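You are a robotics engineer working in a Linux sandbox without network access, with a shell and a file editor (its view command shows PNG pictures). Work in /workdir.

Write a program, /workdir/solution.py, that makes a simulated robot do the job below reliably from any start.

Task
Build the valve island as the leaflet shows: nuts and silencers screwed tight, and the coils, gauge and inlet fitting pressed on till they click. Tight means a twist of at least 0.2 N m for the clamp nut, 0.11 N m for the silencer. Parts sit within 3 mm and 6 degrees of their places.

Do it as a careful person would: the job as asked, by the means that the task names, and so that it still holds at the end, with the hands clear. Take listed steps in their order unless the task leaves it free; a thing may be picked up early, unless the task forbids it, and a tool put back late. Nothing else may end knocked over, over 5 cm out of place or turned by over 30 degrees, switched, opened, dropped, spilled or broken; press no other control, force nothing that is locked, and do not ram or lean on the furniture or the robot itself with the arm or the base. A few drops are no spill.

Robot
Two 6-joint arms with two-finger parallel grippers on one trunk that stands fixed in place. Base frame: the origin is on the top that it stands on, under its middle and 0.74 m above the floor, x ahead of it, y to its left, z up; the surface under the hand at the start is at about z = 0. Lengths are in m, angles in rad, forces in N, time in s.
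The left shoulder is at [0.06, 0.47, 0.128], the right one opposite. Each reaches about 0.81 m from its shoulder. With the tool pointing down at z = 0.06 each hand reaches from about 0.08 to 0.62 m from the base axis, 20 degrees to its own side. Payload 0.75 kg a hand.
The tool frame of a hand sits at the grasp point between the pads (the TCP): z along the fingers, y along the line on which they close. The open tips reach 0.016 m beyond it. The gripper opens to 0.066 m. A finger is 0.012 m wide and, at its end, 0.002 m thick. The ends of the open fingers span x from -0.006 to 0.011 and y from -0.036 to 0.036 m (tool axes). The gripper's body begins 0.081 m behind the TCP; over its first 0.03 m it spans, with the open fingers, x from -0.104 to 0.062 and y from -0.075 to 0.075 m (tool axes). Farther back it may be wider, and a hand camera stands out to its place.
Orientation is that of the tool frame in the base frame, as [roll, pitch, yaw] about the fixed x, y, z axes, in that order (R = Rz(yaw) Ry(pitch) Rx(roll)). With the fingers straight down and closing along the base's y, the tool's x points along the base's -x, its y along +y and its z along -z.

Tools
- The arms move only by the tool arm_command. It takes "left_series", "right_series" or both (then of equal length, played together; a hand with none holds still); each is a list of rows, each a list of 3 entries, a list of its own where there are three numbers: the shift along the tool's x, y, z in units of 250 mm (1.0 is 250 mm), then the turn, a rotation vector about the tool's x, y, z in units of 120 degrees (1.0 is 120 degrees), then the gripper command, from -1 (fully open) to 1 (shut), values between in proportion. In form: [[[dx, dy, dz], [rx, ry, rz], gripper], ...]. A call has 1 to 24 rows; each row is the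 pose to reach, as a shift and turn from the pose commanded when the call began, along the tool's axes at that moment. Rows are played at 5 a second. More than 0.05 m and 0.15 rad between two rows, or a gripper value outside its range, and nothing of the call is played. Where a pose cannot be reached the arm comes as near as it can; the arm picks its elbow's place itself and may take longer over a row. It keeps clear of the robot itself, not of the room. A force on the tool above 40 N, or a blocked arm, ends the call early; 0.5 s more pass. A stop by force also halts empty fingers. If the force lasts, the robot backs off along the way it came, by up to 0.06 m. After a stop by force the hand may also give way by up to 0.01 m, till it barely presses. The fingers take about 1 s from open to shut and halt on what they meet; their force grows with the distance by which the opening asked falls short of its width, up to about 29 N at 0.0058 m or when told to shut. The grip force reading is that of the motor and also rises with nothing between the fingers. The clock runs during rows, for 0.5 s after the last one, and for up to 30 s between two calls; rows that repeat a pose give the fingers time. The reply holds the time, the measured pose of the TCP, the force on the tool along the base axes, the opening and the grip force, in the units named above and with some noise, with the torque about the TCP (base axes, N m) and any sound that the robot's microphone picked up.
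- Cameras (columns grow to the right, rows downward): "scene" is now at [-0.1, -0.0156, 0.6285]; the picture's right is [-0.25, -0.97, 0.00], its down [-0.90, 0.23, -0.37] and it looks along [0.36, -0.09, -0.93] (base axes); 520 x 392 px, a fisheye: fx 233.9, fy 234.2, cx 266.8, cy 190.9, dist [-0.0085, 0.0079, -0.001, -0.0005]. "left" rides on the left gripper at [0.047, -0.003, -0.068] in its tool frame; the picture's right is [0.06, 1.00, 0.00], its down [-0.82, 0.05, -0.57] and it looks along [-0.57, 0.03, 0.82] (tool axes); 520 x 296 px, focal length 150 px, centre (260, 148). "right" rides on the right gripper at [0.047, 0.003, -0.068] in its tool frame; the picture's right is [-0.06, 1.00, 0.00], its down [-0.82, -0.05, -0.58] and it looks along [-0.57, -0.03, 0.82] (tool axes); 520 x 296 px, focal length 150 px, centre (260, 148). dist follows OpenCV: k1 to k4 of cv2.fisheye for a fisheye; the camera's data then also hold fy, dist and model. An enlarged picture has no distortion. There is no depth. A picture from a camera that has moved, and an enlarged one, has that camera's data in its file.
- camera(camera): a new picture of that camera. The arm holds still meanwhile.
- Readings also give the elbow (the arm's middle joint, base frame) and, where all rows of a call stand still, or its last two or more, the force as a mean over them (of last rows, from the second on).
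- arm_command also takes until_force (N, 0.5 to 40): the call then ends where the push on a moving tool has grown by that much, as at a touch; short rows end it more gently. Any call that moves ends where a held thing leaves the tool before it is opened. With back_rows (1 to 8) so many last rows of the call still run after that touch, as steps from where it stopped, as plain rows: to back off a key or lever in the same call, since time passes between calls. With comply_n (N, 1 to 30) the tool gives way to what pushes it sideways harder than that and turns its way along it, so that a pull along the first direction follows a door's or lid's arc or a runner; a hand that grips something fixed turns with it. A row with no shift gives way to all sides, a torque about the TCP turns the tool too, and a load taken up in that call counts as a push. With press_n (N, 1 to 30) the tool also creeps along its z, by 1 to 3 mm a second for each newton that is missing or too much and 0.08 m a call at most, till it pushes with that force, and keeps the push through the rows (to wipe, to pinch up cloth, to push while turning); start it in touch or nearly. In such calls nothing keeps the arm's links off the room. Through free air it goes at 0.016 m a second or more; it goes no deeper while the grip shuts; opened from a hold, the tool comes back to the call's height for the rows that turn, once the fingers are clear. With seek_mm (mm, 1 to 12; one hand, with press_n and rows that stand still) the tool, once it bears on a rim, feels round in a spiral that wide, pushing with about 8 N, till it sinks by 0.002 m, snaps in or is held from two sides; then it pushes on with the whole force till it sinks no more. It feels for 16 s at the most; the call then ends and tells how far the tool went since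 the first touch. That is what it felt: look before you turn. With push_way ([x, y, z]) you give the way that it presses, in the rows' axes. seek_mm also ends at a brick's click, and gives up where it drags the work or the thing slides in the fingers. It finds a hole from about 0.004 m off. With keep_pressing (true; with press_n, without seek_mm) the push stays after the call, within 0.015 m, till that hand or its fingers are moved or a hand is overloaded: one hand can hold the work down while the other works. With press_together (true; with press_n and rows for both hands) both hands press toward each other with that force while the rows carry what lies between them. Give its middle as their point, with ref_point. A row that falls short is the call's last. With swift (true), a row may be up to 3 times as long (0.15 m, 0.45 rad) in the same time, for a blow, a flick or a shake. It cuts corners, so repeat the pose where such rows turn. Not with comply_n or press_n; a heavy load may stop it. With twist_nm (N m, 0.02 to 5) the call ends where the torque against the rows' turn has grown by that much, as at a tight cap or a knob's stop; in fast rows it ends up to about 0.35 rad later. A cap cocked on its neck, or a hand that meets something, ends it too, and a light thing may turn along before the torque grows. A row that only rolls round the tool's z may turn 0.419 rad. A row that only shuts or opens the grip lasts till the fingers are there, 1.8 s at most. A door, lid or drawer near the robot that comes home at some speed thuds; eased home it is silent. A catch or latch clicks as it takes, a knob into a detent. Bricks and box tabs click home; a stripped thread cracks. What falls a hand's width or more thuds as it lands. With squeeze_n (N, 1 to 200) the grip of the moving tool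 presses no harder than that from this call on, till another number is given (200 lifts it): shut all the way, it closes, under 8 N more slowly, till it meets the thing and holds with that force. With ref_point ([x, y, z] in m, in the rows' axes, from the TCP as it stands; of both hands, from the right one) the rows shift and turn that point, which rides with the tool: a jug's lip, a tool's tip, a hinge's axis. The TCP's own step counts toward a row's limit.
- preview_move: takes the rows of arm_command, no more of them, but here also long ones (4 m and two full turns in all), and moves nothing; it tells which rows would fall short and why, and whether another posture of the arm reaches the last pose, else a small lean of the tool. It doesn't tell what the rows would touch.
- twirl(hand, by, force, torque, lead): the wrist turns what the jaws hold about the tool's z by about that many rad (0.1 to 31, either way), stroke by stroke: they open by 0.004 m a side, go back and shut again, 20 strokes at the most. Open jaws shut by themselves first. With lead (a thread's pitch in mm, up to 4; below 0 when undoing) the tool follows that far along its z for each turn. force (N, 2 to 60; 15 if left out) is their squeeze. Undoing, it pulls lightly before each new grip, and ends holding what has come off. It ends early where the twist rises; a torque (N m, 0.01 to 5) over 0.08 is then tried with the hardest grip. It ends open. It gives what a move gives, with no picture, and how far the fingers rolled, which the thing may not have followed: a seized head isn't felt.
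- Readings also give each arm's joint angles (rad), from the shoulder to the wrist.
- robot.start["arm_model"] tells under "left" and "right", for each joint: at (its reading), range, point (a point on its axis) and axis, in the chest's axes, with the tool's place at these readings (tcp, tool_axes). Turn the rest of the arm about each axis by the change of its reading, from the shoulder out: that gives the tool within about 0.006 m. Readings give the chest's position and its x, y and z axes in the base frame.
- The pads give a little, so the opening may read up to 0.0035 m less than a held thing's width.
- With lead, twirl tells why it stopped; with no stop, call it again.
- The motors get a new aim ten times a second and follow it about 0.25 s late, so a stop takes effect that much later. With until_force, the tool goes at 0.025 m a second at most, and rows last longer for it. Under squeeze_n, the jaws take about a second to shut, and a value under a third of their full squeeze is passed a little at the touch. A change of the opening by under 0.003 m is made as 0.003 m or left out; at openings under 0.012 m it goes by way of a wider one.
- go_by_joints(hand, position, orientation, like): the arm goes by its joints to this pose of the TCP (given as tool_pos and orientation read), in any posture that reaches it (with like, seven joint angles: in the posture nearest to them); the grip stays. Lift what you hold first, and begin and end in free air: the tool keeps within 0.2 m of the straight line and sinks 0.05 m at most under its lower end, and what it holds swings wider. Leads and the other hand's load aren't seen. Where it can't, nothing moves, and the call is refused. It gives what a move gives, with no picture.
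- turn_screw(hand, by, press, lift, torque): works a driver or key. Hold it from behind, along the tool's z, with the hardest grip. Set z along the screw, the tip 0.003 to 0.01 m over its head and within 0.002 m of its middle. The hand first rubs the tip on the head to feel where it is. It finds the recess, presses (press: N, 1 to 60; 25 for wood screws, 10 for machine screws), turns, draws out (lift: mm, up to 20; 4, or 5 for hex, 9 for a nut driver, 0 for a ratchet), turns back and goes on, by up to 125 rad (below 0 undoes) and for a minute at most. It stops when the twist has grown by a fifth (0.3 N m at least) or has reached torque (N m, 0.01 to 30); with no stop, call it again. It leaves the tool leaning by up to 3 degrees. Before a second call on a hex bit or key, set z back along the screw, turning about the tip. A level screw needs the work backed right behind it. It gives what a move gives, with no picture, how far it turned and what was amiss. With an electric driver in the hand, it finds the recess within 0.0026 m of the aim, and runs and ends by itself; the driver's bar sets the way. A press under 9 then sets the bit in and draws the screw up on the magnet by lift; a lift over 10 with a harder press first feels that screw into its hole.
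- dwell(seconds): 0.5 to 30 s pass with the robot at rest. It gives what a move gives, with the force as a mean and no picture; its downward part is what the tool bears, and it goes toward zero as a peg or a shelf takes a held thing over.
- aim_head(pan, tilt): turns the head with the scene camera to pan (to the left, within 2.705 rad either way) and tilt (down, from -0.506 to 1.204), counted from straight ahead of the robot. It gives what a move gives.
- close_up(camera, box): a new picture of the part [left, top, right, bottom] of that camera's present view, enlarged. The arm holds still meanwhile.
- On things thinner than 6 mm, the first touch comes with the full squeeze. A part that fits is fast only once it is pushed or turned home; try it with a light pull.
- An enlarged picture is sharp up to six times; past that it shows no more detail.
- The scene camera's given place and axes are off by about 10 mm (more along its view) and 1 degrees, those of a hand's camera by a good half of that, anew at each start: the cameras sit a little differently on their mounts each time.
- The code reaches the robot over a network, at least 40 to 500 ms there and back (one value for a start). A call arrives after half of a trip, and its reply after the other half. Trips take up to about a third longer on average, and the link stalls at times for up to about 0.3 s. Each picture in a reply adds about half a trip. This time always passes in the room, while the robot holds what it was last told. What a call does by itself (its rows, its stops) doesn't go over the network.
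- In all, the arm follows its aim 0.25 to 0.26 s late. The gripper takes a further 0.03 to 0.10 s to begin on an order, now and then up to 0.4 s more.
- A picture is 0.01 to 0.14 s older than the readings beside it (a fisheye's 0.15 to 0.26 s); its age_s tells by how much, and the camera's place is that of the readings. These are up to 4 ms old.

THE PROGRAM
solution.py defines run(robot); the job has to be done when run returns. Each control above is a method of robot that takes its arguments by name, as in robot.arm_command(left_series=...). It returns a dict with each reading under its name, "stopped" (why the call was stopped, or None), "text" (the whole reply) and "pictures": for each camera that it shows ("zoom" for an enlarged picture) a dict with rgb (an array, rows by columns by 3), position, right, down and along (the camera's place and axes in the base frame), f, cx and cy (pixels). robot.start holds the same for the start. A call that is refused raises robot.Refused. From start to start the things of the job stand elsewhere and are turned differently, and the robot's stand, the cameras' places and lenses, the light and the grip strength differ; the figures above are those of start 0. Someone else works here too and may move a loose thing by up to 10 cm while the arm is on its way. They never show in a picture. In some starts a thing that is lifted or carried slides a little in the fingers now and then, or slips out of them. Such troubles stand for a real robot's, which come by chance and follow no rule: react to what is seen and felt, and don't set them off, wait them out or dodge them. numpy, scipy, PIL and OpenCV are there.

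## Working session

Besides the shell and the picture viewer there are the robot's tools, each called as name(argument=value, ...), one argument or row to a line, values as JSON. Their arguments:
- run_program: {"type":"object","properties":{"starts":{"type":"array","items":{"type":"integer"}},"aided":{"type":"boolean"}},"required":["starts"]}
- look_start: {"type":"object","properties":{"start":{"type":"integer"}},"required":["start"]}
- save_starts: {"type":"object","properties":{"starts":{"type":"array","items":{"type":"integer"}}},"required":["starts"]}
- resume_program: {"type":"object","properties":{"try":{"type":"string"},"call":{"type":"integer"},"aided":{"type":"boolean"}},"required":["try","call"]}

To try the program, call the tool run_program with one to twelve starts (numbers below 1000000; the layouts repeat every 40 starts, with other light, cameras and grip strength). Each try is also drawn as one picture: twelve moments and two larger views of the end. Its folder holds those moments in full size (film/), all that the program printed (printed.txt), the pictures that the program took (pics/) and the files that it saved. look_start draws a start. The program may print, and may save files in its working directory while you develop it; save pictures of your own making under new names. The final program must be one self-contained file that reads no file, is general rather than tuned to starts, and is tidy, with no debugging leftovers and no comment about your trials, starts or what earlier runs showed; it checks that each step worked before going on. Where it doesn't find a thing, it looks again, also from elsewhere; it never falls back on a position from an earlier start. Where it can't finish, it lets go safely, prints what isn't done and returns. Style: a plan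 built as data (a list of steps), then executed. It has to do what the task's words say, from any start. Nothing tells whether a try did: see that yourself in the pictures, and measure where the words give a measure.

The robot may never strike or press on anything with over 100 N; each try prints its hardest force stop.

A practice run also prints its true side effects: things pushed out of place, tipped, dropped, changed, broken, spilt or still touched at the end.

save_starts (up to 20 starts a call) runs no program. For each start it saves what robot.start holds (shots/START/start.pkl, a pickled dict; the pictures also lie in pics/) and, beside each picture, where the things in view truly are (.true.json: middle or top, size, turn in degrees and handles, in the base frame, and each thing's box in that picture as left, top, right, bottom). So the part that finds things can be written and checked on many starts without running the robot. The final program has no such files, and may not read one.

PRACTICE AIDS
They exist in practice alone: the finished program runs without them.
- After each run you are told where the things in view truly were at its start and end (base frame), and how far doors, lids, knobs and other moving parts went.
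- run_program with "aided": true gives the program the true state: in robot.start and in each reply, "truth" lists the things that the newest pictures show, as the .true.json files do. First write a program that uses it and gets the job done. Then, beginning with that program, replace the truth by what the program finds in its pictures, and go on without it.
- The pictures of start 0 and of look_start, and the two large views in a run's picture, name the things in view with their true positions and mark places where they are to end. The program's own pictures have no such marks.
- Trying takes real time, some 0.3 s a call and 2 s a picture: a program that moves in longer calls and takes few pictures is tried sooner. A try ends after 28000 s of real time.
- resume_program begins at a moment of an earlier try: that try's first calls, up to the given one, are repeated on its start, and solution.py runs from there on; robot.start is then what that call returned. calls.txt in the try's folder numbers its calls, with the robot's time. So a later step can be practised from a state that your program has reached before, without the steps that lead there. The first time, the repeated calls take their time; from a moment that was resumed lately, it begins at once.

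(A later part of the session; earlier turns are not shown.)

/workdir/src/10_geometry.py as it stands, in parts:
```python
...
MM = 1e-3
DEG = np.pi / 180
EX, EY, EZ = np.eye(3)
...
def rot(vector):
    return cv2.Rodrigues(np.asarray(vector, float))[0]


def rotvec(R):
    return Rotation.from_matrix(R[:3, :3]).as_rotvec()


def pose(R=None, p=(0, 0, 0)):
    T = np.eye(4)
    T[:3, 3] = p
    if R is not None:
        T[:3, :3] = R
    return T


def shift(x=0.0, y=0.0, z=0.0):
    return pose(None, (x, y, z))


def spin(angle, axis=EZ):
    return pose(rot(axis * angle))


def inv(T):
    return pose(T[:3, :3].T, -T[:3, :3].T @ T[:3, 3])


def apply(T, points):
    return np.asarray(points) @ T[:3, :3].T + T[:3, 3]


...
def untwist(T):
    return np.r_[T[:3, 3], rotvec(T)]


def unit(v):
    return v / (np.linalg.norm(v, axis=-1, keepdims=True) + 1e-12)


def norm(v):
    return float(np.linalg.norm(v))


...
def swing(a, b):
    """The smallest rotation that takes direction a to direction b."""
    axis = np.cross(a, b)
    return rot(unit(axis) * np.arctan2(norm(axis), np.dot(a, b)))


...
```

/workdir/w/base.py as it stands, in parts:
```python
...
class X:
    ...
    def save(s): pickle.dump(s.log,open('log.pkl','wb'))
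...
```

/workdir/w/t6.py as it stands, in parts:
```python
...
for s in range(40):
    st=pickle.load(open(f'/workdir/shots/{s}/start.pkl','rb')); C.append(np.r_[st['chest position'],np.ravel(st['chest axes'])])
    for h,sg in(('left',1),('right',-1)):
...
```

```bash
cd /workdir && cat > src/20_shapes.py <<'EOF'

# ---------------------------------------------------------------- shapes

BLUE, RED, BRASS, SINTER, GREEN, BLACK, STEEL = range(7)
FACES = 14


def circle(n, start=0.0):
    a = start + np.arange(n) * 2 * np.pi / n
    return np.c_[np.cos(a), np.sin(a), np.zeros(n)]


def table_of(*columns):
    """Rows made of the first array and further vectors or numbers, repeated as needed."""
    n = len(columns[0])
    return np.hstack([np.broadcast_to(c, (n, np.shape(c)[-1] if np.ndim(c) else 1)) for c in columns])


class Shape:
    """A body of convex pieces, described in millimetres and kept in metres.

    edge:  point, direction, the two face normals, weight, paint
    rod:   point on the axis of a round piece, axis, radius, taper, weight, paint
    skin:  point, normal, area, paint
    solid: the half-spaces of each piece
    """

    def __init__(self, step=2.0):
        self.step = step
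        self.edge, self.rod, self.skin = np.zeros((0, 14)), np.zeros((0, 10)), np.zeros((0, 8))
        self.solid = np.zeros((0, FACES, 4))

    def spread(self, length, least=1):
        n = max(least, int(length / self.step + 0.44))
        return (np.arange(n)[:, None] + 0.5) / n

    def add_edge(self, points, direction, a, b, length, paint):
        rows = table_of(points * MM, direction, a, b, length / len(points), paint)
        self.edge = np.vstack([self.edge, rows])

    def add_skin(self, points, normal, area, paint):
        if len(points):
            self.skin = np.vstack([self.skin, table_of(points * MM, normal, area / len(points), paint)])

    def add_solid(self, normals, offsets):
        planes = np.c_[normals, np.asarray(offsets) * MM]
        self.solid = np.concatenate([self.solid, planes[None, np.arange(FACES) % len(planes)]])

    def line(self, a, b, na, nb, paint):
        a, b = np.asarray(a, float), np.asarray(b, float)
        self.add_edge(a + (b - a) * self.spread(norm(b - a), 2), unit(b - a), na, nb, norm(b - a), paint)
        return self

    def lids(self, corners, normals, offsets, z0, z1, paint):
        low, size = corners.min(0), np.ptp(corners, axis=0)
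        x, y = np.meshgrid(low[0] + size[0] * self.spread(size[0], 2), low[1] + size[1] * self.spread(size[1], 2))
        grid = np.c_[x.ravel(), y.ravel(), np.zeros(x.size)]
        inside = (grid @ normals.T <= offsets).all(1)
        for z, up in ((z0, -EZ), (z1, EZ)):
            self.add_skin(grid[inside] + EZ * z, up, size[0] * size[1] * inside.mean(), paint)

    def prism(self, corners, z0, z1, paint):
        sides = np.roll(corners, -1, 0) - corners
        normals = unit(np.cross(sides, EZ))
        offsets = (normals * corners).sum(1)
        for i, (a, side, n) in enumerate(zip(corners, sides, normals)):
            self.line(a + EZ * z1, a + side + EZ * z1, n, EZ, paint)
            self.line(a + EZ * z0, a + side + EZ * z0, n, -EZ, paint)
            self.line(a + EZ * z0, a + EZ * z1, n, normals[i - 1], paint)
            wall = (a + side * self.spread(norm(side)))[:, None] + EZ * (z0 + (z1 - z0) * self.spread(z1 - z0))
            self.add_skin(wall.reshape(-1, 3), n, norm(side) * (z1 - z0), paint)
        self.lids(corners, normals, offsets, z0, z1, paint)
        self.add_solid(np.vstack([normals, EZ, -EZ]), np.r_[offsets, z1, -z0])
        return self

    def box(self, size, z0, z1, paint, at=(0, 0)):
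        corners = np.array([[-1, -1], [1, -1], [1, 1], [-1, 1]]) * size / 2 + at
        return self.prism(np.c_[corners, np.zeros(4)], z0, z1, paint)

    def polygon(self, sides, radius, z0, z1, paint):
        return self.prism(circle(sides) * radius, z0, z1, paint)

    def ring(self, centre, radius, up, paint, rim=False):
        out = circle(len(self.spread(2 * np.pi * radius, 8)))
        self.add_edge(centre + out * radius, np.cross(EZ, out), up, out if rim else up, 2 * np.pi * radius, paint)

    def round(self, radius, z0, z1, paint, at=(0, 0), tip=None, rims=(True, True)):
        """A cylinder or, with the radius of its tip, a cone."""
        tip = radius if tip is None else tip
        centre, t = np.array([*at, 0.0]), self.spread(z1 - z0)
        for shown, z, r, up in zip(rims, (z0, z1), (radius, tip), (-EZ, EZ)):
            if shown:
                self.ring(centre + EZ * z, r, up, paint, rim=True)
        spine, radii = centre + EZ * (z0 + (z1 - z0) * t), radius + (tip - radius) * t
        rows = table_of(spine * MM, EZ, radii * MM, (tip - radius) / (z1 - z0), (z1 - z0) / len(t), paint)
        self.rod = np.vstack([self.rod, rows])
        out = circle(len(self.spread(2 * np.pi * radius, 6)))
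        wall = (spine[:, None] + radii[:, None] * out).reshape(-1, 3)
        self.add_skin(wall, np.tile(out, (len(t), 1)), np.pi * (radius + tip) * (z1 - z0), paint)
        out = circle(12)
        offsets = out @ centre + 0.96 * min(radius, tip)
        self.lids(centre + out * min(radius, tip), out, offsets, z0, z1, paint)
        self.add_solid(np.vstack([out, EZ, -EZ]), np.r_[offsets, z1, -z0])
        return self

    def disc(self, radius, z, paint, at=(0, 0), up=EZ):
        """A round mark or hole in a flat face."""
        centre = np.array([*at, z], float)
        self.ring(centre, radius, up, paint)
        self.skin[(np.linalg.norm(self.skin[:, :3] / MM - centre, axis=1) < radius) & (self.skin[:, 3:6] @ up > 0.9), 7] = paint
        return self

    def hull(self, corners):
        """A piece that only hides and collides."""
        planes = np.unique(ConvexHull(corners).equations.round(5), axis=0)
        self.add_solid(planes[:, :3], -planes[:, 3])
        return self

    @staticmethod
    def union(members):
        """One shape made of (shape, pose) pairs."""
        whole = Shape()
        for name, vectors in (("edge", 4), ("rod", 2), ("skin", 2)):
            blocks = [getattr(whole, name)]
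            for shape, T in members:
                rows = getattr(shape, name).copy()
                for k in range(0, 3 * vectors, 3):
                    rows[:, k:k + 3] = rows[:, k:k + 3] @ T[:3, :3].T
                rows[:, :3] += T[:3, 3]
                blocks.append(rows)
            setattr(whole, name, np.vstack(blocks))
        whole.solid = np.concatenate([whole.solid] + [moved_solids(shape.solid, T) for shape, T in members])
        return whole

    @property
    def cloud(self):
        return np.vstack([self.edge[:, :3], self.skin[:, :3]])

    def outline(self, eye):
        """Edges that face the eye: point, direction, outward direction (zero inside the outline), weight, paint."""
        e = self.edge
        sight = unit(eye - e[:, :3])
        a, b = (sight * e[:, 6:9]).sum(1), (sight * e[:, 9:12]).sum(1)
        fold = 1 - (e[:, 6:9] * e[:, 9:12]).sum(1)
        border = np.minimum(a, b) < 0.06
        weight = e[:, 12] * np.where(border | (fold < 1e-3), 1, 0.6 * fold)
        rows = np.c_[e[:, :6], (e[:, 6:9] + e[:, 9:12]) * (border & (fold > 1e-3))[:, None], weight, e[:, 13]]
        blocks = [rows[np.maximum(a, b) > 0.06]]
        r = self.rod
        height = ((eye - r[:, :3]) * r[:, 3:6]).sum(1, keepdims=True)
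        across = eye - r[:, :3] - height * r[:, 3:6]
        cos = (r[:, 6:7] + r[:, 7:8] * height) / (np.linalg.norm(across, axis=1, keepdims=True) + 1e-9)
        across = unit(across)
        for side in (-1, 1):
            out = cos * across + side * np.sqrt(np.clip(1 - cos ** 2, 0, 1)) * np.cross(r[:, 3:6], across)
            rows = np.c_[r[:, :3] + out * r[:, 6:7], unit(r[:, 3:6] + out * r[:, 7:8]), out, r[:, 8:]]
            blocks.append(rows[np.abs(cos[:, 0]) < 0.7])
        return np.vstack(blocks)

    def surface(self, eye):
        """Skin that faces the eye: point, apparent area, paint."""
        facing = (unit(eye - self.skin[:, :3]) * self.skin[:, 3:6]).sum(1)
        return np.c_[self.skin[:, :3], self.skin[:, 6] * facing, self.skin[:, 7]][facing > 0.15]


def moved_solids(solids, T):
    normals = solids[..., :3] @ T[:3, :3].T
    return np.concatenate([normals, (solids[..., 3] + normals @ T[:3, 3])[..., None]], -1)


def hidden(solids, eye, points, grow=-0.15 * MM):
    """Which points have one of the solids between them and the eye."""
    if not len(solids) or not len(points):
        return np.zeros(len(points), bool)
    normals = solids[..., :3].transpose(1, 0, 2).astype(np.float32)
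    room = (solids[..., 3].T + grow - normals @ eye).astype(np.float32)[..., None]
    rate = normals @ (points - eye).T.astype(np.float32)
    t = room / np.where(rate == 0, 1e-12, rate)
    return (np.where(rate < 0, t, 0).max(0).clip(0) < np.where(rate >= 0, t, 1).min(0).clip(None, 1)).any(0)


def distance_to(solids, points):
    """How far each point is outside the nearest solid (at least); negative inside."""
    return (solids[..., :3] @ points.T - solids[..., 3:]).max(1).min(0)


def mirrored(corners):
    return [np.array(corners, float) * (1, side, 1) for side in (-1, 1)]


def cuboid(xs, ys, zs):
    return np.array(list(itertools.product(xs, ys, zs)), float)


FINGER = np.array([(-1.5, 0, 15.6), (9, 0, 15.6), (-1.5, 2.3, 15.6), (9, 2.3, 15.6), (-25, 6, -50), (31, 6, -50),
                   (-14, 29, -50), (22, 29, -50), (-25, 6, -80), (31, 6, -80), (-14, 29, -80), (22, 29, -80)])
PALM = [cuboid((-25, 28), (-76, 76), (-104, -78)), cuboid((-35, 35), (-35, 35), (-230, -100)),
        cuboid((25, 64), (-12, 12), (-95, -70)), cuboid((-104, -30), (-24, 24), (-145, -100))]
FINGER_SHAPES = [Shape().hull(corners) for corners in mirrored(FINGER)]
PALM_SOLIDS = np.concatenate([Shape().hull(corners).solid for corners in PALM])


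def finger_solids(opening):
    return np.concatenate([moved_solids(f.solid, shift(y=side * opening / 2)) for f, side in zip(FINGER_SHAPES, (-1, 1))])


def hand_corners(opening):
    return np.vstack(mirrored(FINGER + EY * opening / 2 / MM) + PALM) * MM


def finger_edges(opening):
    """The three edges of each fingertip that its own camera sees well."""
    shape, n = Shape(1.5), unit(EX - EZ)
    for side in (-1, 1):
        y, flip = opening / 2 / MM, np.array([1, side, 1])
        for a, b in (((8.6, y, 15.3), (-1, y, 15.3)), ((-1, y, 15.3), (-21.2, y + 5.6, -40)),
                     ((8.6, y + 2.1, 15.3), (15.8, y + 17.2, -20))):
            shape.line(a * flip, b * flip, n, n, BLACK)
    return shape

EOF
cat > src/30_parts.py <<'EOF'

# ---------------------------------------------------------------- the things of the job
# The manifold's frame: x to the right as seen from its label, y to the rear, origin on its top face.

STATIONS = (-60, -20, 20, 60)
STUDS = ((-92, -14), (92, -14))
REAR_PORTS = ((-137.2, 17.6), (137.2, 17.6))
FRONT_PORTS = ((-137.5, -19.1), (137.5, -19.1))
HOLDER_HOLES = ((-75, 4.9), (-25, 4.9), (25, 4.15), (75, 4.15))
MANIFOLD_TOP, RACK_TOP, HOLDER_TOP = 30, 14, 18


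def manifold_shape():
    s = Shape(4).box((310.7, 69.3), -25, 0, STEEL).box((348, 70), -30, -25, BLACK)
    for rear, front, stud in zip(REAR_PORTS, FRONT_PORTS, STUDS):
        s.disc(5.2, 0, STEEL, rear).disc(4, 0, STEEL, front).round(2.7, 0, 60, STEEL, stud)
    for x in STATIONS:
        for y in (-10, 0, 10):
            s.disc(2.35, 0, BLACK, (x, y))
        for y in (-21, 21):
            s.round(2.85, 0, 16.3, STEEL, (x, y))
    return s


def holder_shape():
    s = Shape(4).box((196, 36.4), -HOLDER_TOP, 0, BLACK)
    for x, radius in HOLDER_HOLES:
        s.disc(radius, 0, BLACK, (x, 0))
    return with_tabs(s, 29, -HOLDER_TOP)


def rack_shape():
    return with_tabs(Shape(4).box((178, 42), -RACK_TOP, 0, BLACK), 32, -RACK_TOP)


def with_tabs(shape, y, z):
    for side in (-1, 1):
        shape.box((22, 22), z, z + 3, STEEL, (0, side * y)).round(5, z + 3, z + 7, STEEL, (0, side * y))
    return shape


def valve_shape(paint):
    return (Shape(2.5).box((24, 58), 0, 32, paint).round(4.5, 32, 53.5, BRASS, (0, 15), rims=(True, False))
            .round(4.5, 53.5, 55, BRASS, (0, 15), tip=3, rims=(False, True)))


def plate_shape(size, height, paint, holes, step):
    s = Shape(step).box(size, 0, height, paint)
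    for at, radius in holes:
        s.disc(radius, height, BLACK, at).disc(radius, 0, BLACK, at, -EZ)
    return s


def seal_shape():
    holes = [((0, y), 2.65) for y in (-10, 0, 10)] + [((0, y), 3.3) for y in (-21, 21)]
    return plate_shape((24, 56), 6, GREEN, holes, 2.2)


def bar_shape():
    return plate_shape((208, 18), 10, STEEL, [((x, 0), 3.6) for x, _ in STUDS], 3)


def coil_shape():
    return Shape().box((23, 23), 0, 26, BLACK).disc(7.7, 26, STEEL).disc(4.8, 26, BLACK).disc(4.8, 0, BLACK, up=-EZ)


def nut_shape():
    return (Shape().round(8, 0, 5, BRASS, rims=(True, False)).polygon(12, 13, 5, 15, BRASS)
            .disc(3.25, 15, BLACK).disc(3.25, 0, BLACK, up=-EZ))


def gauge_shape():
    return (Shape().round(3.8, 0, 12, STEEL, rims=(True, False)).polygon(6, 6.5, 12, 20, BRASS)
            .round(16, 20, 36, BLACK).disc(14.2, 36, STEEL))


def fitting_shape():
    return (Shape(1.5).round(3.8, 0, 11, STEEL, rims=(True, False)).polygon(6, 8.8, 11, 20, STEEL)
            .round(7.3, 20, 30, STEEL, rims=(False, False)).round(8, 30, 34, BLUE).disc(4, 34, BLACK))


def silencer_shape():
    return (Shape(1.8).round(3.6, 0, 3, BRASS, tip=4.4, rims=(True, False)).round(4.8, 3, 8, BRASS, rims=(False, False))
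            .polygon(6, 11, 8, 16, BRASS).round(9, 16, 44, SINTER, rims=(False, False))
            .round(9, 44, 47, SINTER, tip=6.5, rims=(False, True)))


@dataclass(eq=False)
class Kind:
    """A sort of part. Its frame has z up as it is installed, and the origin under its middle."""
    name: str
    shape: Shape
    paint: int          # the colour by which it is first noticed
    count: int
    rests: list         # directions of its own that may point down when it lies still
    turns: int = 1      # it looks the same after this share of a turn about z
    flips: bool = False  # it is the same upside down

    def __post_init__(self):
        self.cloud = self.shape.cloud
        self.corners = self.cloud[ConvexHull(self.cloud).vertices]
        self.centre = EZ * self.cloud[:, 2].max() / 2
        self.radius = np.linalg.norm(self.corners - self.centre, axis=1).max()
        self.area = self.shape.skin[self.shape.skin[:, 7] == self.paint, 6].sum() / 6
        flips = [np.eye(4)] + [pose(rot(EX * np.pi), 2 * self.centre)] * self.flips
        self.symmetries = [spin(2 * np.pi * k / self.turns) @ F for F in flips for k in range(self.turns)]

    def resting(self, down, yaw, spot):
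        """Its pose when it rests with that direction down and its middle over the spot."""
        down = unit(np.asarray(down, float))
        R = rot(EZ * yaw) @ (rot(EX * np.pi) if down[2] > 0.999 else swing(down, -EZ))
        height = ((self.corners - self.centre) @ down).max()
        return pose(R, np.asarray(spot) + EZ * height - R @ self.centre)


BOX_RESTS = [-EZ, EX, -EX, EY, -EY]
KINDS = {k.name: k for k in (
    Kind("blue valve", valve_shape(BLUE), BLUE, 2, BOX_RESTS + [(0, -0.49, 0.87)]),
    Kind("red valve", valve_shape(RED), RED, 1, BOX_RESTS + [(0, -0.49, 0.87)]),
    Kind("seal plate", seal_shape(), GREEN, 4, [-EZ, EX], 2, True),
    Kind("silencer", silencer_shape(), SINTER, 2, [EY + 0.02 * EZ, EZ], 6),
    Kind("clamp nut", nut_shape(), BRASS, 2, [-EZ, EZ, circle(12, np.pi / 12)[0]], 12),
    Kind("clamp bar", bar_shape(), STEEL, 1, [-EZ, EY], 2, True),
    Kind("silver valve", valve_shape(STEEL), STEEL, 1, BOX_RESTS + [(0, -0.49, 0.87)]),
    Kind("gauge", gauge_shape(), BLACK, 1, [-EZ, EZ, EY, (0, 0.85, -0.52)], 24),
    Kind("coil", coil_shape(), BLACK, 4, [-EZ, EZ, EX], 4),
    Kind("inlet fitting", fitting_shape(), BLUE, 1, [EY - 0.03 * EZ, -EZ, EZ], 6),
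)}
MANIFOLD, HOLDER, RACK = manifold_shape(), holder_shape(), rack_shape()


@dataclass(eq=False)
class Part:
    """One real part and where it is believed to be."""
    kind: Kind
    T: np.ndarray
    score: float = 1.0

    @property
    def middle(self):
        return apply(self.T, self.kind.centre)

EOF
cat > src/40_vision.py <<'EOF'

# ---------------------------------------------------------------- pictures and model fitting

NO_SOLIDS = np.zeros((0, FACES, 4))
LOOSE = np.array([0.05, 0.05, 0.05, 0.5, 0.5, 0.5])


def ramp(x, zero, one):
    return np.clip((x - zero) / (one - zero), 0, 1)


def chroma(rgb):
    """Red and blue against green, as logarithms, and the brightness."""
    smooth = cv2.GaussianBlur(rgb.astype(np.float32), (0, 0), 0.8) + 4
    return np.log(smooth[..., 0] / smooth[..., 1]), np.log(smooth[..., 2] / smooth[..., 1]), smooth.max(2)


def colour_gains(rgb):
    """Gains that take the colour cast out of a camera, judged by the teal bench."""
    red, blue, light = chroma(rgb)
    bench = (red < -0.2) & (np.abs(blue) < 0.2) & (light > 50)
    if bench.mean() < 0.05:
        return np.ones(3)
    cast = np.array([0.7 * (np.median(red[bench]) + 0.38), 0, np.median(blue[bench]) + 0.01])
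    return np.exp(-np.clip(cast, -0.1, 0.1))


class View:
    """A pinhole picture and the camera's pose."""

    def __init__(self, rgb, f, centre, T):
        self.rgb, self.f, self.centre, self.T = rgb, f, np.asarray(centre, float), T
        self.size = np.array(rgb.shape[1::-1])
        self.cache = {}

    @staticmethod
    def of(picture, gains, T=None):
        rgb = picture["rgb"] * gains.astype(np.float32)
        return View(rgb, picture["f"], (picture["cx"] - 0.5, picture["cy"] - 0.5), camera_pose(picture) if T is None else T)

    def at(self, T):
        """The same picture with the camera's pose given anew."""
        view = View(self.rgb, self.f, self.centre, T)
        view.cache = self.cache
        return view

    def halved(self):
        if "half" not in self.cache:
            w, h = self.size // 2
            rgb = cv2.resize(self.rgb[:2 * h, :2 * w], (w, h), interpolation=cv2.INTER_AREA)
            self.cache["half"] = View(rgb, self.f / 2, (self.centre - 0.5) / 2, self.T)
        return self.cache["half"].at(self.T)

    def coarse(self, point, grain):
        """The picture, shrunk until a pixel at the point is about as large as the grain."""
        view = self
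        while view.scale(point) * grain > 1.45:
            view = view.halved()
        return view

    @property
    def eye(self):
        return self.T[:3, 3]

    def scale(self, point):
        """Pixels per metre at the point."""
        return self.f / max((point - self.eye) @ self.T[:3, 2], 0.02)

    def project(self, points):
        local = (points - self.eye) @ self.T[:3, :3]
        return np.where(local[..., 2:] > 5e-3, local[..., :2] / np.maximum(local[..., 2:], 5e-3) * self.f + self.centre, -1e4)

    def shows(self, uv, margin=3):
        return ((uv >= margin) & (uv <= self.size - 1 - margin)).all(-1)

    def ray(self, uv):
        return self.T[:3, :3] @ np.r_[(np.asarray(uv) - self.centre) / self.f, 1]

    def hit(self, uv, height):
        ray = self.ray(uv)
        return self.eye + ray * (height - self.eye[2]) / min(ray[2], -1e-3)

    def turned(self, R, f, centre, size):
        """What a camera in the same place would see with other axes; NaN where this one saw nothing."""
        def matrix(f, c):
            return np.array([[f, 0, c[0]], [0, f, c[1]], [0, 0, 1]])
        H = matrix(self.f, self.centre) @ self.T[:3, :3].T @ R @ np.linalg.inv(matrix(f, centre))
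        rgb = cv2.warpPerspective(self.rgb, H, tuple(int(s) for s in size), flags=cv2.INTER_LINEAR | cv2.WARP_INVERSE_MAP,
                                  borderValue=(np.nan,) * 3)
        return View(rgb, f, centre, pose(R, self.eye))

    def facing(self, point, grain, half):
        """A small view straight at the point, with pixels of the given size there."""
        R = swing(self.T[:3, 2], unit(point - self.eye)) @ self.T[:3, :3]
        return self.coarse(point, grain).turned(R, norm(point - self.eye) / grain, (half, half), (2 * half + 1,) * 2)

    @property
    def tone(self):
        if "tone" not in self.cache:
            self.cache["tone"] = cv2.GaussianBlur(16 * np.sqrt(self.rgb + 6), (0, 0), 0.7)
        return self.cache["tone"]

    @property
    def paints(self):
        """For each paint, how well every pixel agrees with it."""
        if "paints" not in self.cache:
            red, blue, light = chroma(self.rgb)
            is_blue, is_red = ramp(blue, 0.18, 0.36), ramp(red, 0.55, 0.85)
            warm = ramp(red, -0.36, -0.18) * (1 - is_red)
            brass = warm * ramp(blue, -0.25, -0.45)
            sinter = ramp(red, 0.0, 0.12) * (1 - is_red) * ramp(blue, -0.1, -0.22) * (1 - 0.7 * ramp(blue, -0.6, -0.9))
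            green = ramp(blue, -0.18, -0.32) * ramp(red, -0.3, -0.45)
            grey = ramp(red, -0.2, -0.09) * ramp(red, 0.35, 0.2) * ramp(np.abs(blue + 0.05), 0.28, 0.18)
            dark = ramp(light, 62, 38) * (1 - is_blue) * (1 - is_red) * (1 - brass)
            black = np.maximum(dark, grey * (0.35 + 0.65 * ramp(light, 130, 70)))
            steel = grey * ramp(light, 40, 75)
            self.cache["paints"] = np.nan_to_num(np.array([is_blue, is_red, brass, sinter, green, black, steel]), nan=0.3)
        return self.cache["paints"]

    def paint_at(self, paint, uv):
        pixel = np.clip(np.rint(uv), 0, self.size - 1).astype(int)
        return self.paints[paint.astype(int), pixel[..., 1], pixel[..., 0]]

    def edge_maps(self):
        """For eight directions, how near every pixel is to an edge that runs that way."""
        gx, gy = cv2.Sobel(self.tone, -1, 1, 0) / 4, cv2.Sobel(self.tone, -1, 0, 1) / 4
        xx, xy, yy = (gx * gx).sum(2), (gx * gy).sum(2), (gy * gy).sum(2)
        energy = xx + yy + 1e-6
        strength, maps = ramp(np.sqrt(energy), 4, 22), []
        for a in np.arange(8) * np.pi / 4:
            along = np.clip(((xx - yy) * np.cos(a) + 2 * xy * np.sin(a)) / energy, 0, 1)
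            maps.append(cv2.GaussianBlur(np.nan_to_num(strength * along ** 3, nan=0.3).astype(np.float32), (0, 0), 0.7))
        return np.array(maps)


def camera_pose(picture):
    u, _, v = np.linalg.svd(np.array([picture["right"], picture["down"], picture["along"]]).T)
    return pose(u @ v, picture["position"])


def visible(shape, T, eye, blockers=NO_SOLIDS, most=None):
    """The edge and skin samples of a placed shape that can be seen from the eye, in the shape's frame."""
    back = inv(T)
    eye, blockers, result = apply(back, eye), moved_solids(blockers, back), []
    for rows, limit in ((shape.outline(eye), most), (shape.surface(eye), most or 400)):
        if limit and len(rows) > limit:
            rows = rows[(np.arange(limit) * 0.6180339887 % 1 * len(rows)).astype(int)]
        rows = rows[~hidden(shape.solid, eye, rows[:, :3])]
        result.append(rows[~hidden(blockers, eye, rows[:, :3], 0.3 * MM)])
    return result


def trace(view, T, edges):
    """Edge samples in a picture: pixel, normal (outward at the outline), whether on the outline, whether shown."""
    points = apply(T, edges[:, :3])
    uv = view.project(points)
    along, out = (view.project(points + 1e-4 * edges[:, k:k + 3] @ T[:3, :3].T) - uv for k in (3, 6))
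    normal = unit(along)[:, ::-1] * (1, -1)
    normal *= np.where((normal * out).sum(1) < 0, -1, 1)[:, None]
    return uv, normal, np.abs(edges[:, 6:9]).sum(1) > 0, view.shows(uv)


def match_edges(view, T, edges, reach):
    """The picture's edge that is likeliest for each sample: samples, pixel, normal, offset, strength."""
    uv, normal, border, shown = trace(view, T, edges)
    edges, uv, normal, border = edges[shown], uv[shown], normal[shown], border[shown]
    if not len(edges):
        return edges, uv, normal, np.zeros(0), np.zeros(0)
    steps = np.arange(-np.ceil(reach) - 1, np.ceil(reach) + 1.1, 0.5)
    grid, along = uv[:, None] + normal[:, None] * steps[:, None], normal[:, None, ::-1] * (1, -1)
    lines = [cv2.remap(view.tone, (grid + k * along).astype(np.float32), None, cv2.INTER_LINEAR,
                       borderMode=cv2.BORDER_REPLICATE) for k in (-1.2, 0, 1.2)]
    profile = np.nan_to_num(sum(lines) / 3)
    slope = np.linalg.norm(profile[:, 2:] - profile[:, :-2], axis=2)
    askew = np.linalg.norm(np.nan_to_num(lines[2] - lines[0]), axis=2)[:, 2:-2] / 2.4
    before, here, after = slope[:, :-2], slope[:, 1:-1], slope[:, 2:]
    strength = ramp(here, 3, 13) * ramp(askew / (here + 1e-6), 0.9, 0.4) * (here >= after) * (here > before)
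    paint = edges[:, 10:11]
    inner, outer = (view.paint_at(paint, grid[:, 2:-2] + k * normal[:, None]) for k in (-1.8, 1.8))
    speckled = (paint == SINTER) * 0.4
    merit = strength * (1 + here / 120) * np.where(border[:, None], 0.6 - speckled + (0.4 + speckled) * (inner - outer).clip(-0.5), 1)
    best = (merit * np.exp(-0.5 * (steps[2:-2] / (0.7 * reach)) ** 2)).argmax(1)
    pick = np.arange(len(best)), best
    offset = steps[2:-2][best] + (0.25 * (before - after) / np.minimum(before - 2 * here + after, -1e-6))[pick].clip(-0.3, 0.3)
    return edges, uv + normal * offset[:, None], normal, offset, strength[pick] * (merit[pick] > 0)


@dataclass
class Fit:
    T: np.ndarray
    score: float
    edges: float = 0.0
    seen: float = 0.0                       # the length of edge in sight, mm
    information: np.ndarray = field(default=None, repr=False)


def refine(views, shape, T, reaches, spread=LOOSE, blockers=NO_SOLIDS, pivot=None, expected=None):
    """Moves a shape until its edges lie on those of the pictures, which share one camera pose.

    reaches are search widths in mm; spread tells how far the pose may stray from the expected one,
    along and about the axes in which the camera's pose is given; pivot is a point of the shape.
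    """
    pivot = shape.edge[:, :3].mean(0) if pivot is None else pivot
    expected = T if expected is None else expected
    stiffness, information = 1 / np.asarray(spread) ** 2, np.zeros((6, 6))
    for stage, reach in enumerate(reaches):
        if stage in (0, 2):
            edges, skin = visible(shape, T, views[0].eye, blockers)
        matches, middle = [], apply(T, pivot)
        for view in views:
            view = view.coarse(middle, reach * MM / 3.5)
            scale = view.scale(middle) * MM
            matches.append((view, max(1.5, reach * scale), np.hypot(0.4, 0.12 * scale), match_edges(view, T, edges, max(1.5, reach * scale))))
        for tightness in (0.6, 0.45, 0.33):
            middle = apply(T, pivot)
            information, pull = np.zeros((6, 6)), np.zeros(6)
            for view, width, noise, (used, target, normal, _, strength) in matches:
                points = apply(T, used[:, :3])
                local = (points - view.eye) @ view.T[:3, :3]
                depth = np.maximum(local[:, 2:], 5e-3)
                error = ((view.project(points) - target) * normal).sum(1)
                way = np.c_[normal, -(normal * local[:, :2]).sum(1) / depth[:, 0]] * view.f / depth @ view.T[:3, :3].T
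                J = np.c_[way, np.cross(points - middle, way)]
                weight = strength * used[:, 9] / 6 / noise ** 2 / (1 + (error / max(1.5 * noise, tightness * width)) ** 2) ** 2
                information += J.T * weight @ J
                pull += J.T @ (weight * error)
            stray = np.r_[middle - apply(expected, pivot), rotvec(T[:3, :3] @ expected[:3, :3].T)]
            step = -np.linalg.solve(information + np.diag(stiffness), pull + stiffness * stray)
            T = shift(*(middle + step[:3])) @ pose(rot(step[3:])) @ shift(*-middle) @ T
    fit = judge(views[-1], T, edges, skin, apply(T, pivot))
    fit.information = information
    return fit


def judge(view, T, edges, skin, middle):
    """How well a picture bears out a pose, by edges, by colour and by the lack of that colour all round."""
    view = view.coarse(middle, 0.35 * MM)
    slack = max(0.9, 0.45 * MM * view.scale(middle))
    used, uv, normal, offset, strength = match_edges(view, T, edges, 2 * slack)
    pixels = view.project(apply(T, skin[:, :3]))
    shown = view.shows(pixels)
    if len(used) < 8:
        return Fit(T, 0.0)
    sharp = np.average(strength * np.exp(-0.5 * (offset / slack) ** 2), weights=used[:, 9])
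    colour = np.average(view.paint_at(skin[shown, 4], pixels[shown]), weights=skin[shown, 3]) if shown.any() else 0
    border = np.abs(used[:, 6:9]).sum(1) > 0
    spill = np.average(view.paint_at(used[:, 10], uv + 3 * slack * normal), weights=used[:, 9] * border + 1e-9)
    return Fit(T, 0.6 * sharp + 0.4 * colour - 0.15 * spill, sharp, used[:, 9].sum())


def sweep(view, shape, poses, middle, reach, grain, blockers=NO_SOLIDS, best=5):
    """Slides each pose across the line of sight; returns the best as (score, pose, new line of sight)."""
    radius = max(np.linalg.norm(apply(poses[0], shape.edge[:, :3]) - middle, axis=1).max(), 0.01)
    steps = int(np.ceil(reach / grain))
    half = int(1.15 * radius / grain) + 4
    small = view.facing(middle, grain, half + steps)
    maps = np.concatenate([small.edge_maps(), small.paints]).astype(np.float32)
    windows = np.lib.stride_tricks.sliding_window_view(maps, (2 * steps + 1,) * 2, (1, 2))
    found = []
    for T in poses:
        edges, skin = visible(shape, T, small.eye, blockers, most=130)
        if len(edges) < 10 or not len(skin):
            continue
        uv, normal, border, _ = trace(small, T, edges)
        way = np.rint(np.arctan2(normal[:, 1], normal[:, 0]) * 8 / np.pi) % 8
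        layers = np.r_[way, 8 + skin[:, 4], 8 + edges[border, 10]].astype(int)
        pixels = np.vstack([uv, small.project(apply(T, skin[:, :3])), (uv + 2.5 * normal)[border]])
        x, y = np.clip(np.rint(pixels - steps), 0, 2 * half).astype(int).T
        weights = np.concatenate([k * w / (w.sum() + 1e-9) for k, w in ((0.6, edges[:, 9]), (0.4, skin[:, 3]), (-0.15, edges[border, 9]))])
        scores = np.tensordot(weights.astype(np.float32), windows[layers, y, x], 1)
        row, column = np.unravel_index(scores.argmax(), scores.shape)
        found.append((scores.max(), T, small.ray((column + half, row + half))))
    return sorted(found, key=lambda item: -item[0])[:best]


ON_SUPPORT = np.array([0.05, 0.05, 2 * MM, 1.2 * DEG, 1.2 * DEG, 1.0])


def locate(views, shape, pivot, poses, reach, grain, spread=ON_SUPPORT, blockers=NO_SOLIDS, best=5, finest=0.6):
    """The best fit among poses that may each be off by the reach, at their own height."""
    middle = np.mean([apply(T, pivot) for T in poses], 0)
    fits = [Fit(poses[0], 0.0)]
    for _, T, ray in sweep(views[0], shape, poses, middle, reach, grain, blockers, best):
        move = views[0].eye + ray * (middle[2] - views[0].eye[2]) / min(ray[2], -1e-3) - middle
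        if norm(move) < 4 * reach + 0.01:
            reaches = np.geomspace(3 * grain / MM, finest, 4)
            fits.append(refine(views[-1:], shape, shift(*move) @ T, reaches, spread, blockers, pivot))
    return max(fits, key=lambda fit: fit.score)


def resting_poses(kind, view, pixel, floor, grain, rests=None):
    """Every way a part may rest on a level support with its middle at the pixel."""
    poses = []
    for down in kind.rests if rests is None else rests:
        upright = abs(down[2]) > 0.999
        period = 2 * np.pi / (kind.turns if upright else 1 + kind.flips)
        count = max(1, int(np.ceil(period * kind.radius / (4.5 * grain))))
        height = apply(kind.resting(down, 0, (0, 0, floor)), kind.centre)[2]
        spot = view.hit(pixel, height) * (1, 1, 0) + EZ * floor
        poses += [kind.resting(down, period * k / count, spot) for k in range(count)]
    return poses


def grain_for(kind):
    return max(0.9 * MM, kind.radius / 32)


def needle_turn(view, T):
    """The angle of the gauge's needle in the gauge's frame."""
    spokes = circle(180)[:, None] * np.linspace(4, 10, 7)[:, None] * MM + KINDS["gauge"].centre * 2
    uv = view.project(apply(T, spokes)).astype(np.float32)
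    light = cv2.remap(view.tone, uv, None, cv2.INTER_LINEAR, borderMode=cv2.BORDER_REPLICATE).mean((1, 2))
    return np.argmin(light + np.roll(light, 1) + np.roll(light, -1)) * 2 * DEG

EOF
cat > w/dbg.py <<'EOF'
from PIL import Image
import pickle,glob,time,sys
np.set_printoptions(precision=2,suppress=True,linewidth=170)
def draw(view,items,scale=1,blockers=NO_SOLIDS):
    im=np.nan_to_num(cv2.resize(view.rgb,None,fx=scale,fy=scale,interpolation=cv2.INTER_CUBIC)).clip(0,255).astype(np.uint8).copy()
    for shape,T in items:
        edges,_=visible(shape,T,view.eye,blockers); used,uv,n,off,st=match_edges(view,T,edges,2)
        for p,o,s in zip(view.project(apply(T,used[:,:3])),off,st):
            cv2.circle(im,tuple(np.round(((p+.5)*scale-.5)*16).astype(int)),10,(0,255,0) if s>.3 and abs(o)<1.2 else (255,0,0),-1,cv2.LINE_AA,4)
    return im
def sheet(ims,cols,path='/workdir/w/c.png',labels=None):
    h=max(i.shape[0] for i in ims); w=max(i.shape[1] for i in ims); W=np.zeros((h*((len(ims)+cols-1)//cols),w*cols,3),np.uint8)
    for k,i in enumerate(ims):
        y,x=(k//cols)*h,(k%cols)*w; W[y:y+i.shape[0],x:x+i.shape[1]]=i
        if labels: cv2.putText(W,labels[k],(x+2,y+11),0,.4,(255,255,0))
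    Image.fromarray(W).save(path)
def mmdeg(T): x=untwist(T); return np.r_[x[:3]*1e3,x[3:]/DEG]
EOF
cat > w/lib.py <<'EOF'
import glob
for _f in sorted(glob.glob('/workdir/src/[1-8]*.py'))+['/workdir/w/dbg.py']: exec(compile(open(_f).read(),_f,'exec'))
EOF
cat > w/v1.py <<'EOF'
exec(open('/workdir/w/lib.py').read())
L={e['tag']:e for e in pickle.load(open('/workdir/runs/007_start15/log.pkl','rb'))}; ims=[];lab=[]
for tag,name,fl in(('valve','blue valve',0),('coil','coil',0),('nut','clamp nut',0),('gauge','gauge',0),('fit','inlet fitting',0),('sil','silencer',0)):
    kind=KINDS[name]
    for k in range(4):
        v=View.of(L[f'{tag}{k}z']['pic'],np.ones(3)); t=time.time(); g=grain_for(kind); b=Fit(None,-1)
        for dz in(-.012,0,.012):
            f=locate([v],kind.shape,kind.centre,resting_poses(kind,v,v.size/2,dz,g),.018,g,spread=np.array([.05,.05,.01,.06,.06,1]))
            if f.score>b.score: b=f
        print(tag,k,round(b.score,2),round(b.edges,2),apply(b.T,kind.centre)*1e3,b.T[2,:3],round((time.time()-t)/3,2)); ims.append(draw(v,[(kind.shape,b.T)])[30:266,65:455]); lab.append(f'{b.score:.2f}')
sheet(ims,4,labels=lab)
EOF
export OMP_NUM_THREADS=1 OPENBLAS_NUM_THREADS=1; python3 w/v1.py
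```

```text
valve 0 0.94 0.92 [ 361.95 -128.89   28.79] [0.   0.04 1.  ] 0.5
valve 1 0.95 0.93 [ 361.03 -130.36   28.21] [-0.02  0.02  1.  ] 0.56
valve 2 0.95 0.92 [ 362.24 -132.93   26.52] [-0.03 -0.02  1.  ] 0.55
valve 3 0.94 0.92 [ 359.16 -132.34   29.03] [-0.01 -0.    1.  ] 0.53
coil 0 0.86 0.98 [369.73  98.37   4.38] [0.05 0.   1.  ] 0.15
coil 1 0.94 0.94 [373.13  91.04  15.09] [ 0.09  0.03 -1.  ] 0.18
coil 2 0.59 0.4 [372.65  77.72  18.85] [-0.07  0.   -1.  ] 0.17
coil 3 0.9 0.88 [356.18  98.16   7.81] [ 0.13  0.01 -0.99] 0.18
nut 0 0.92 1.0 [  55.89 -104.85   14.2 ] [-0.02  0.01  1.  ] 0.11
nut 1 0.93 0.92 [  56.23 -107.92   11.87] [-0.02  0.    1.  ] 0.13
nut 2 0.9 0.9 [  58.8  -108.84   10.04] [0.01 0.   1.  ] 0.13
nut 3 0.89 0.92 [  59.48 -107.77   12.47] [0.   0.02 1.  ] 0.13
gauge 0 0.91 0.86 [374.37 323.11  17.87] [0.04 0.05 1.  ] 0.24
gauge 1 0.81 0.75 [378.05 313.2   21.96] [0.04 0.07 1.  ] 0.24
gauge 2 0.39 0.27 [388.22 303.92  27.79] [-0.01 -0.9   0.44] 0.24
gauge 3 0.78 0.72 [357.42 323.46   9.99] [0.02 0.12 0.99] 0.2
fit 0 0.55 0.38 [445.31 150.46  -2.01] [-0.   -1.   -0.01] 0.1
fit 1 0.67 0.57 [449.33 144.47   8.14] [-0.08 -1.   -0.04] 0.1
fit 2 0.66 0.61 [445.89 129.4   14.42] [-0.04 -1.   -0.03] 0.14
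fit 3 0.66 0.58 [430.46 148.29  -2.43] [-0.01 -1.   -0.03] 0.18
sil 0 0.75 0.69 [140.89 -73.39  15.13] [-0.02 -1.   -0.03] 0.17
sil 1 0.76 0.72 [142.34 -70.17  14.87] [ 0.05 -1.    0.01] 0.18
sil 2 0.76 0.77 [142.88 -71.25  13.46] [-0.   -1.   -0.02] 0.18
sil 3 0.67 0.54 [141.66 -75.16  13.4 ] [ 0.02 -1.   -0.03] 0.18
```

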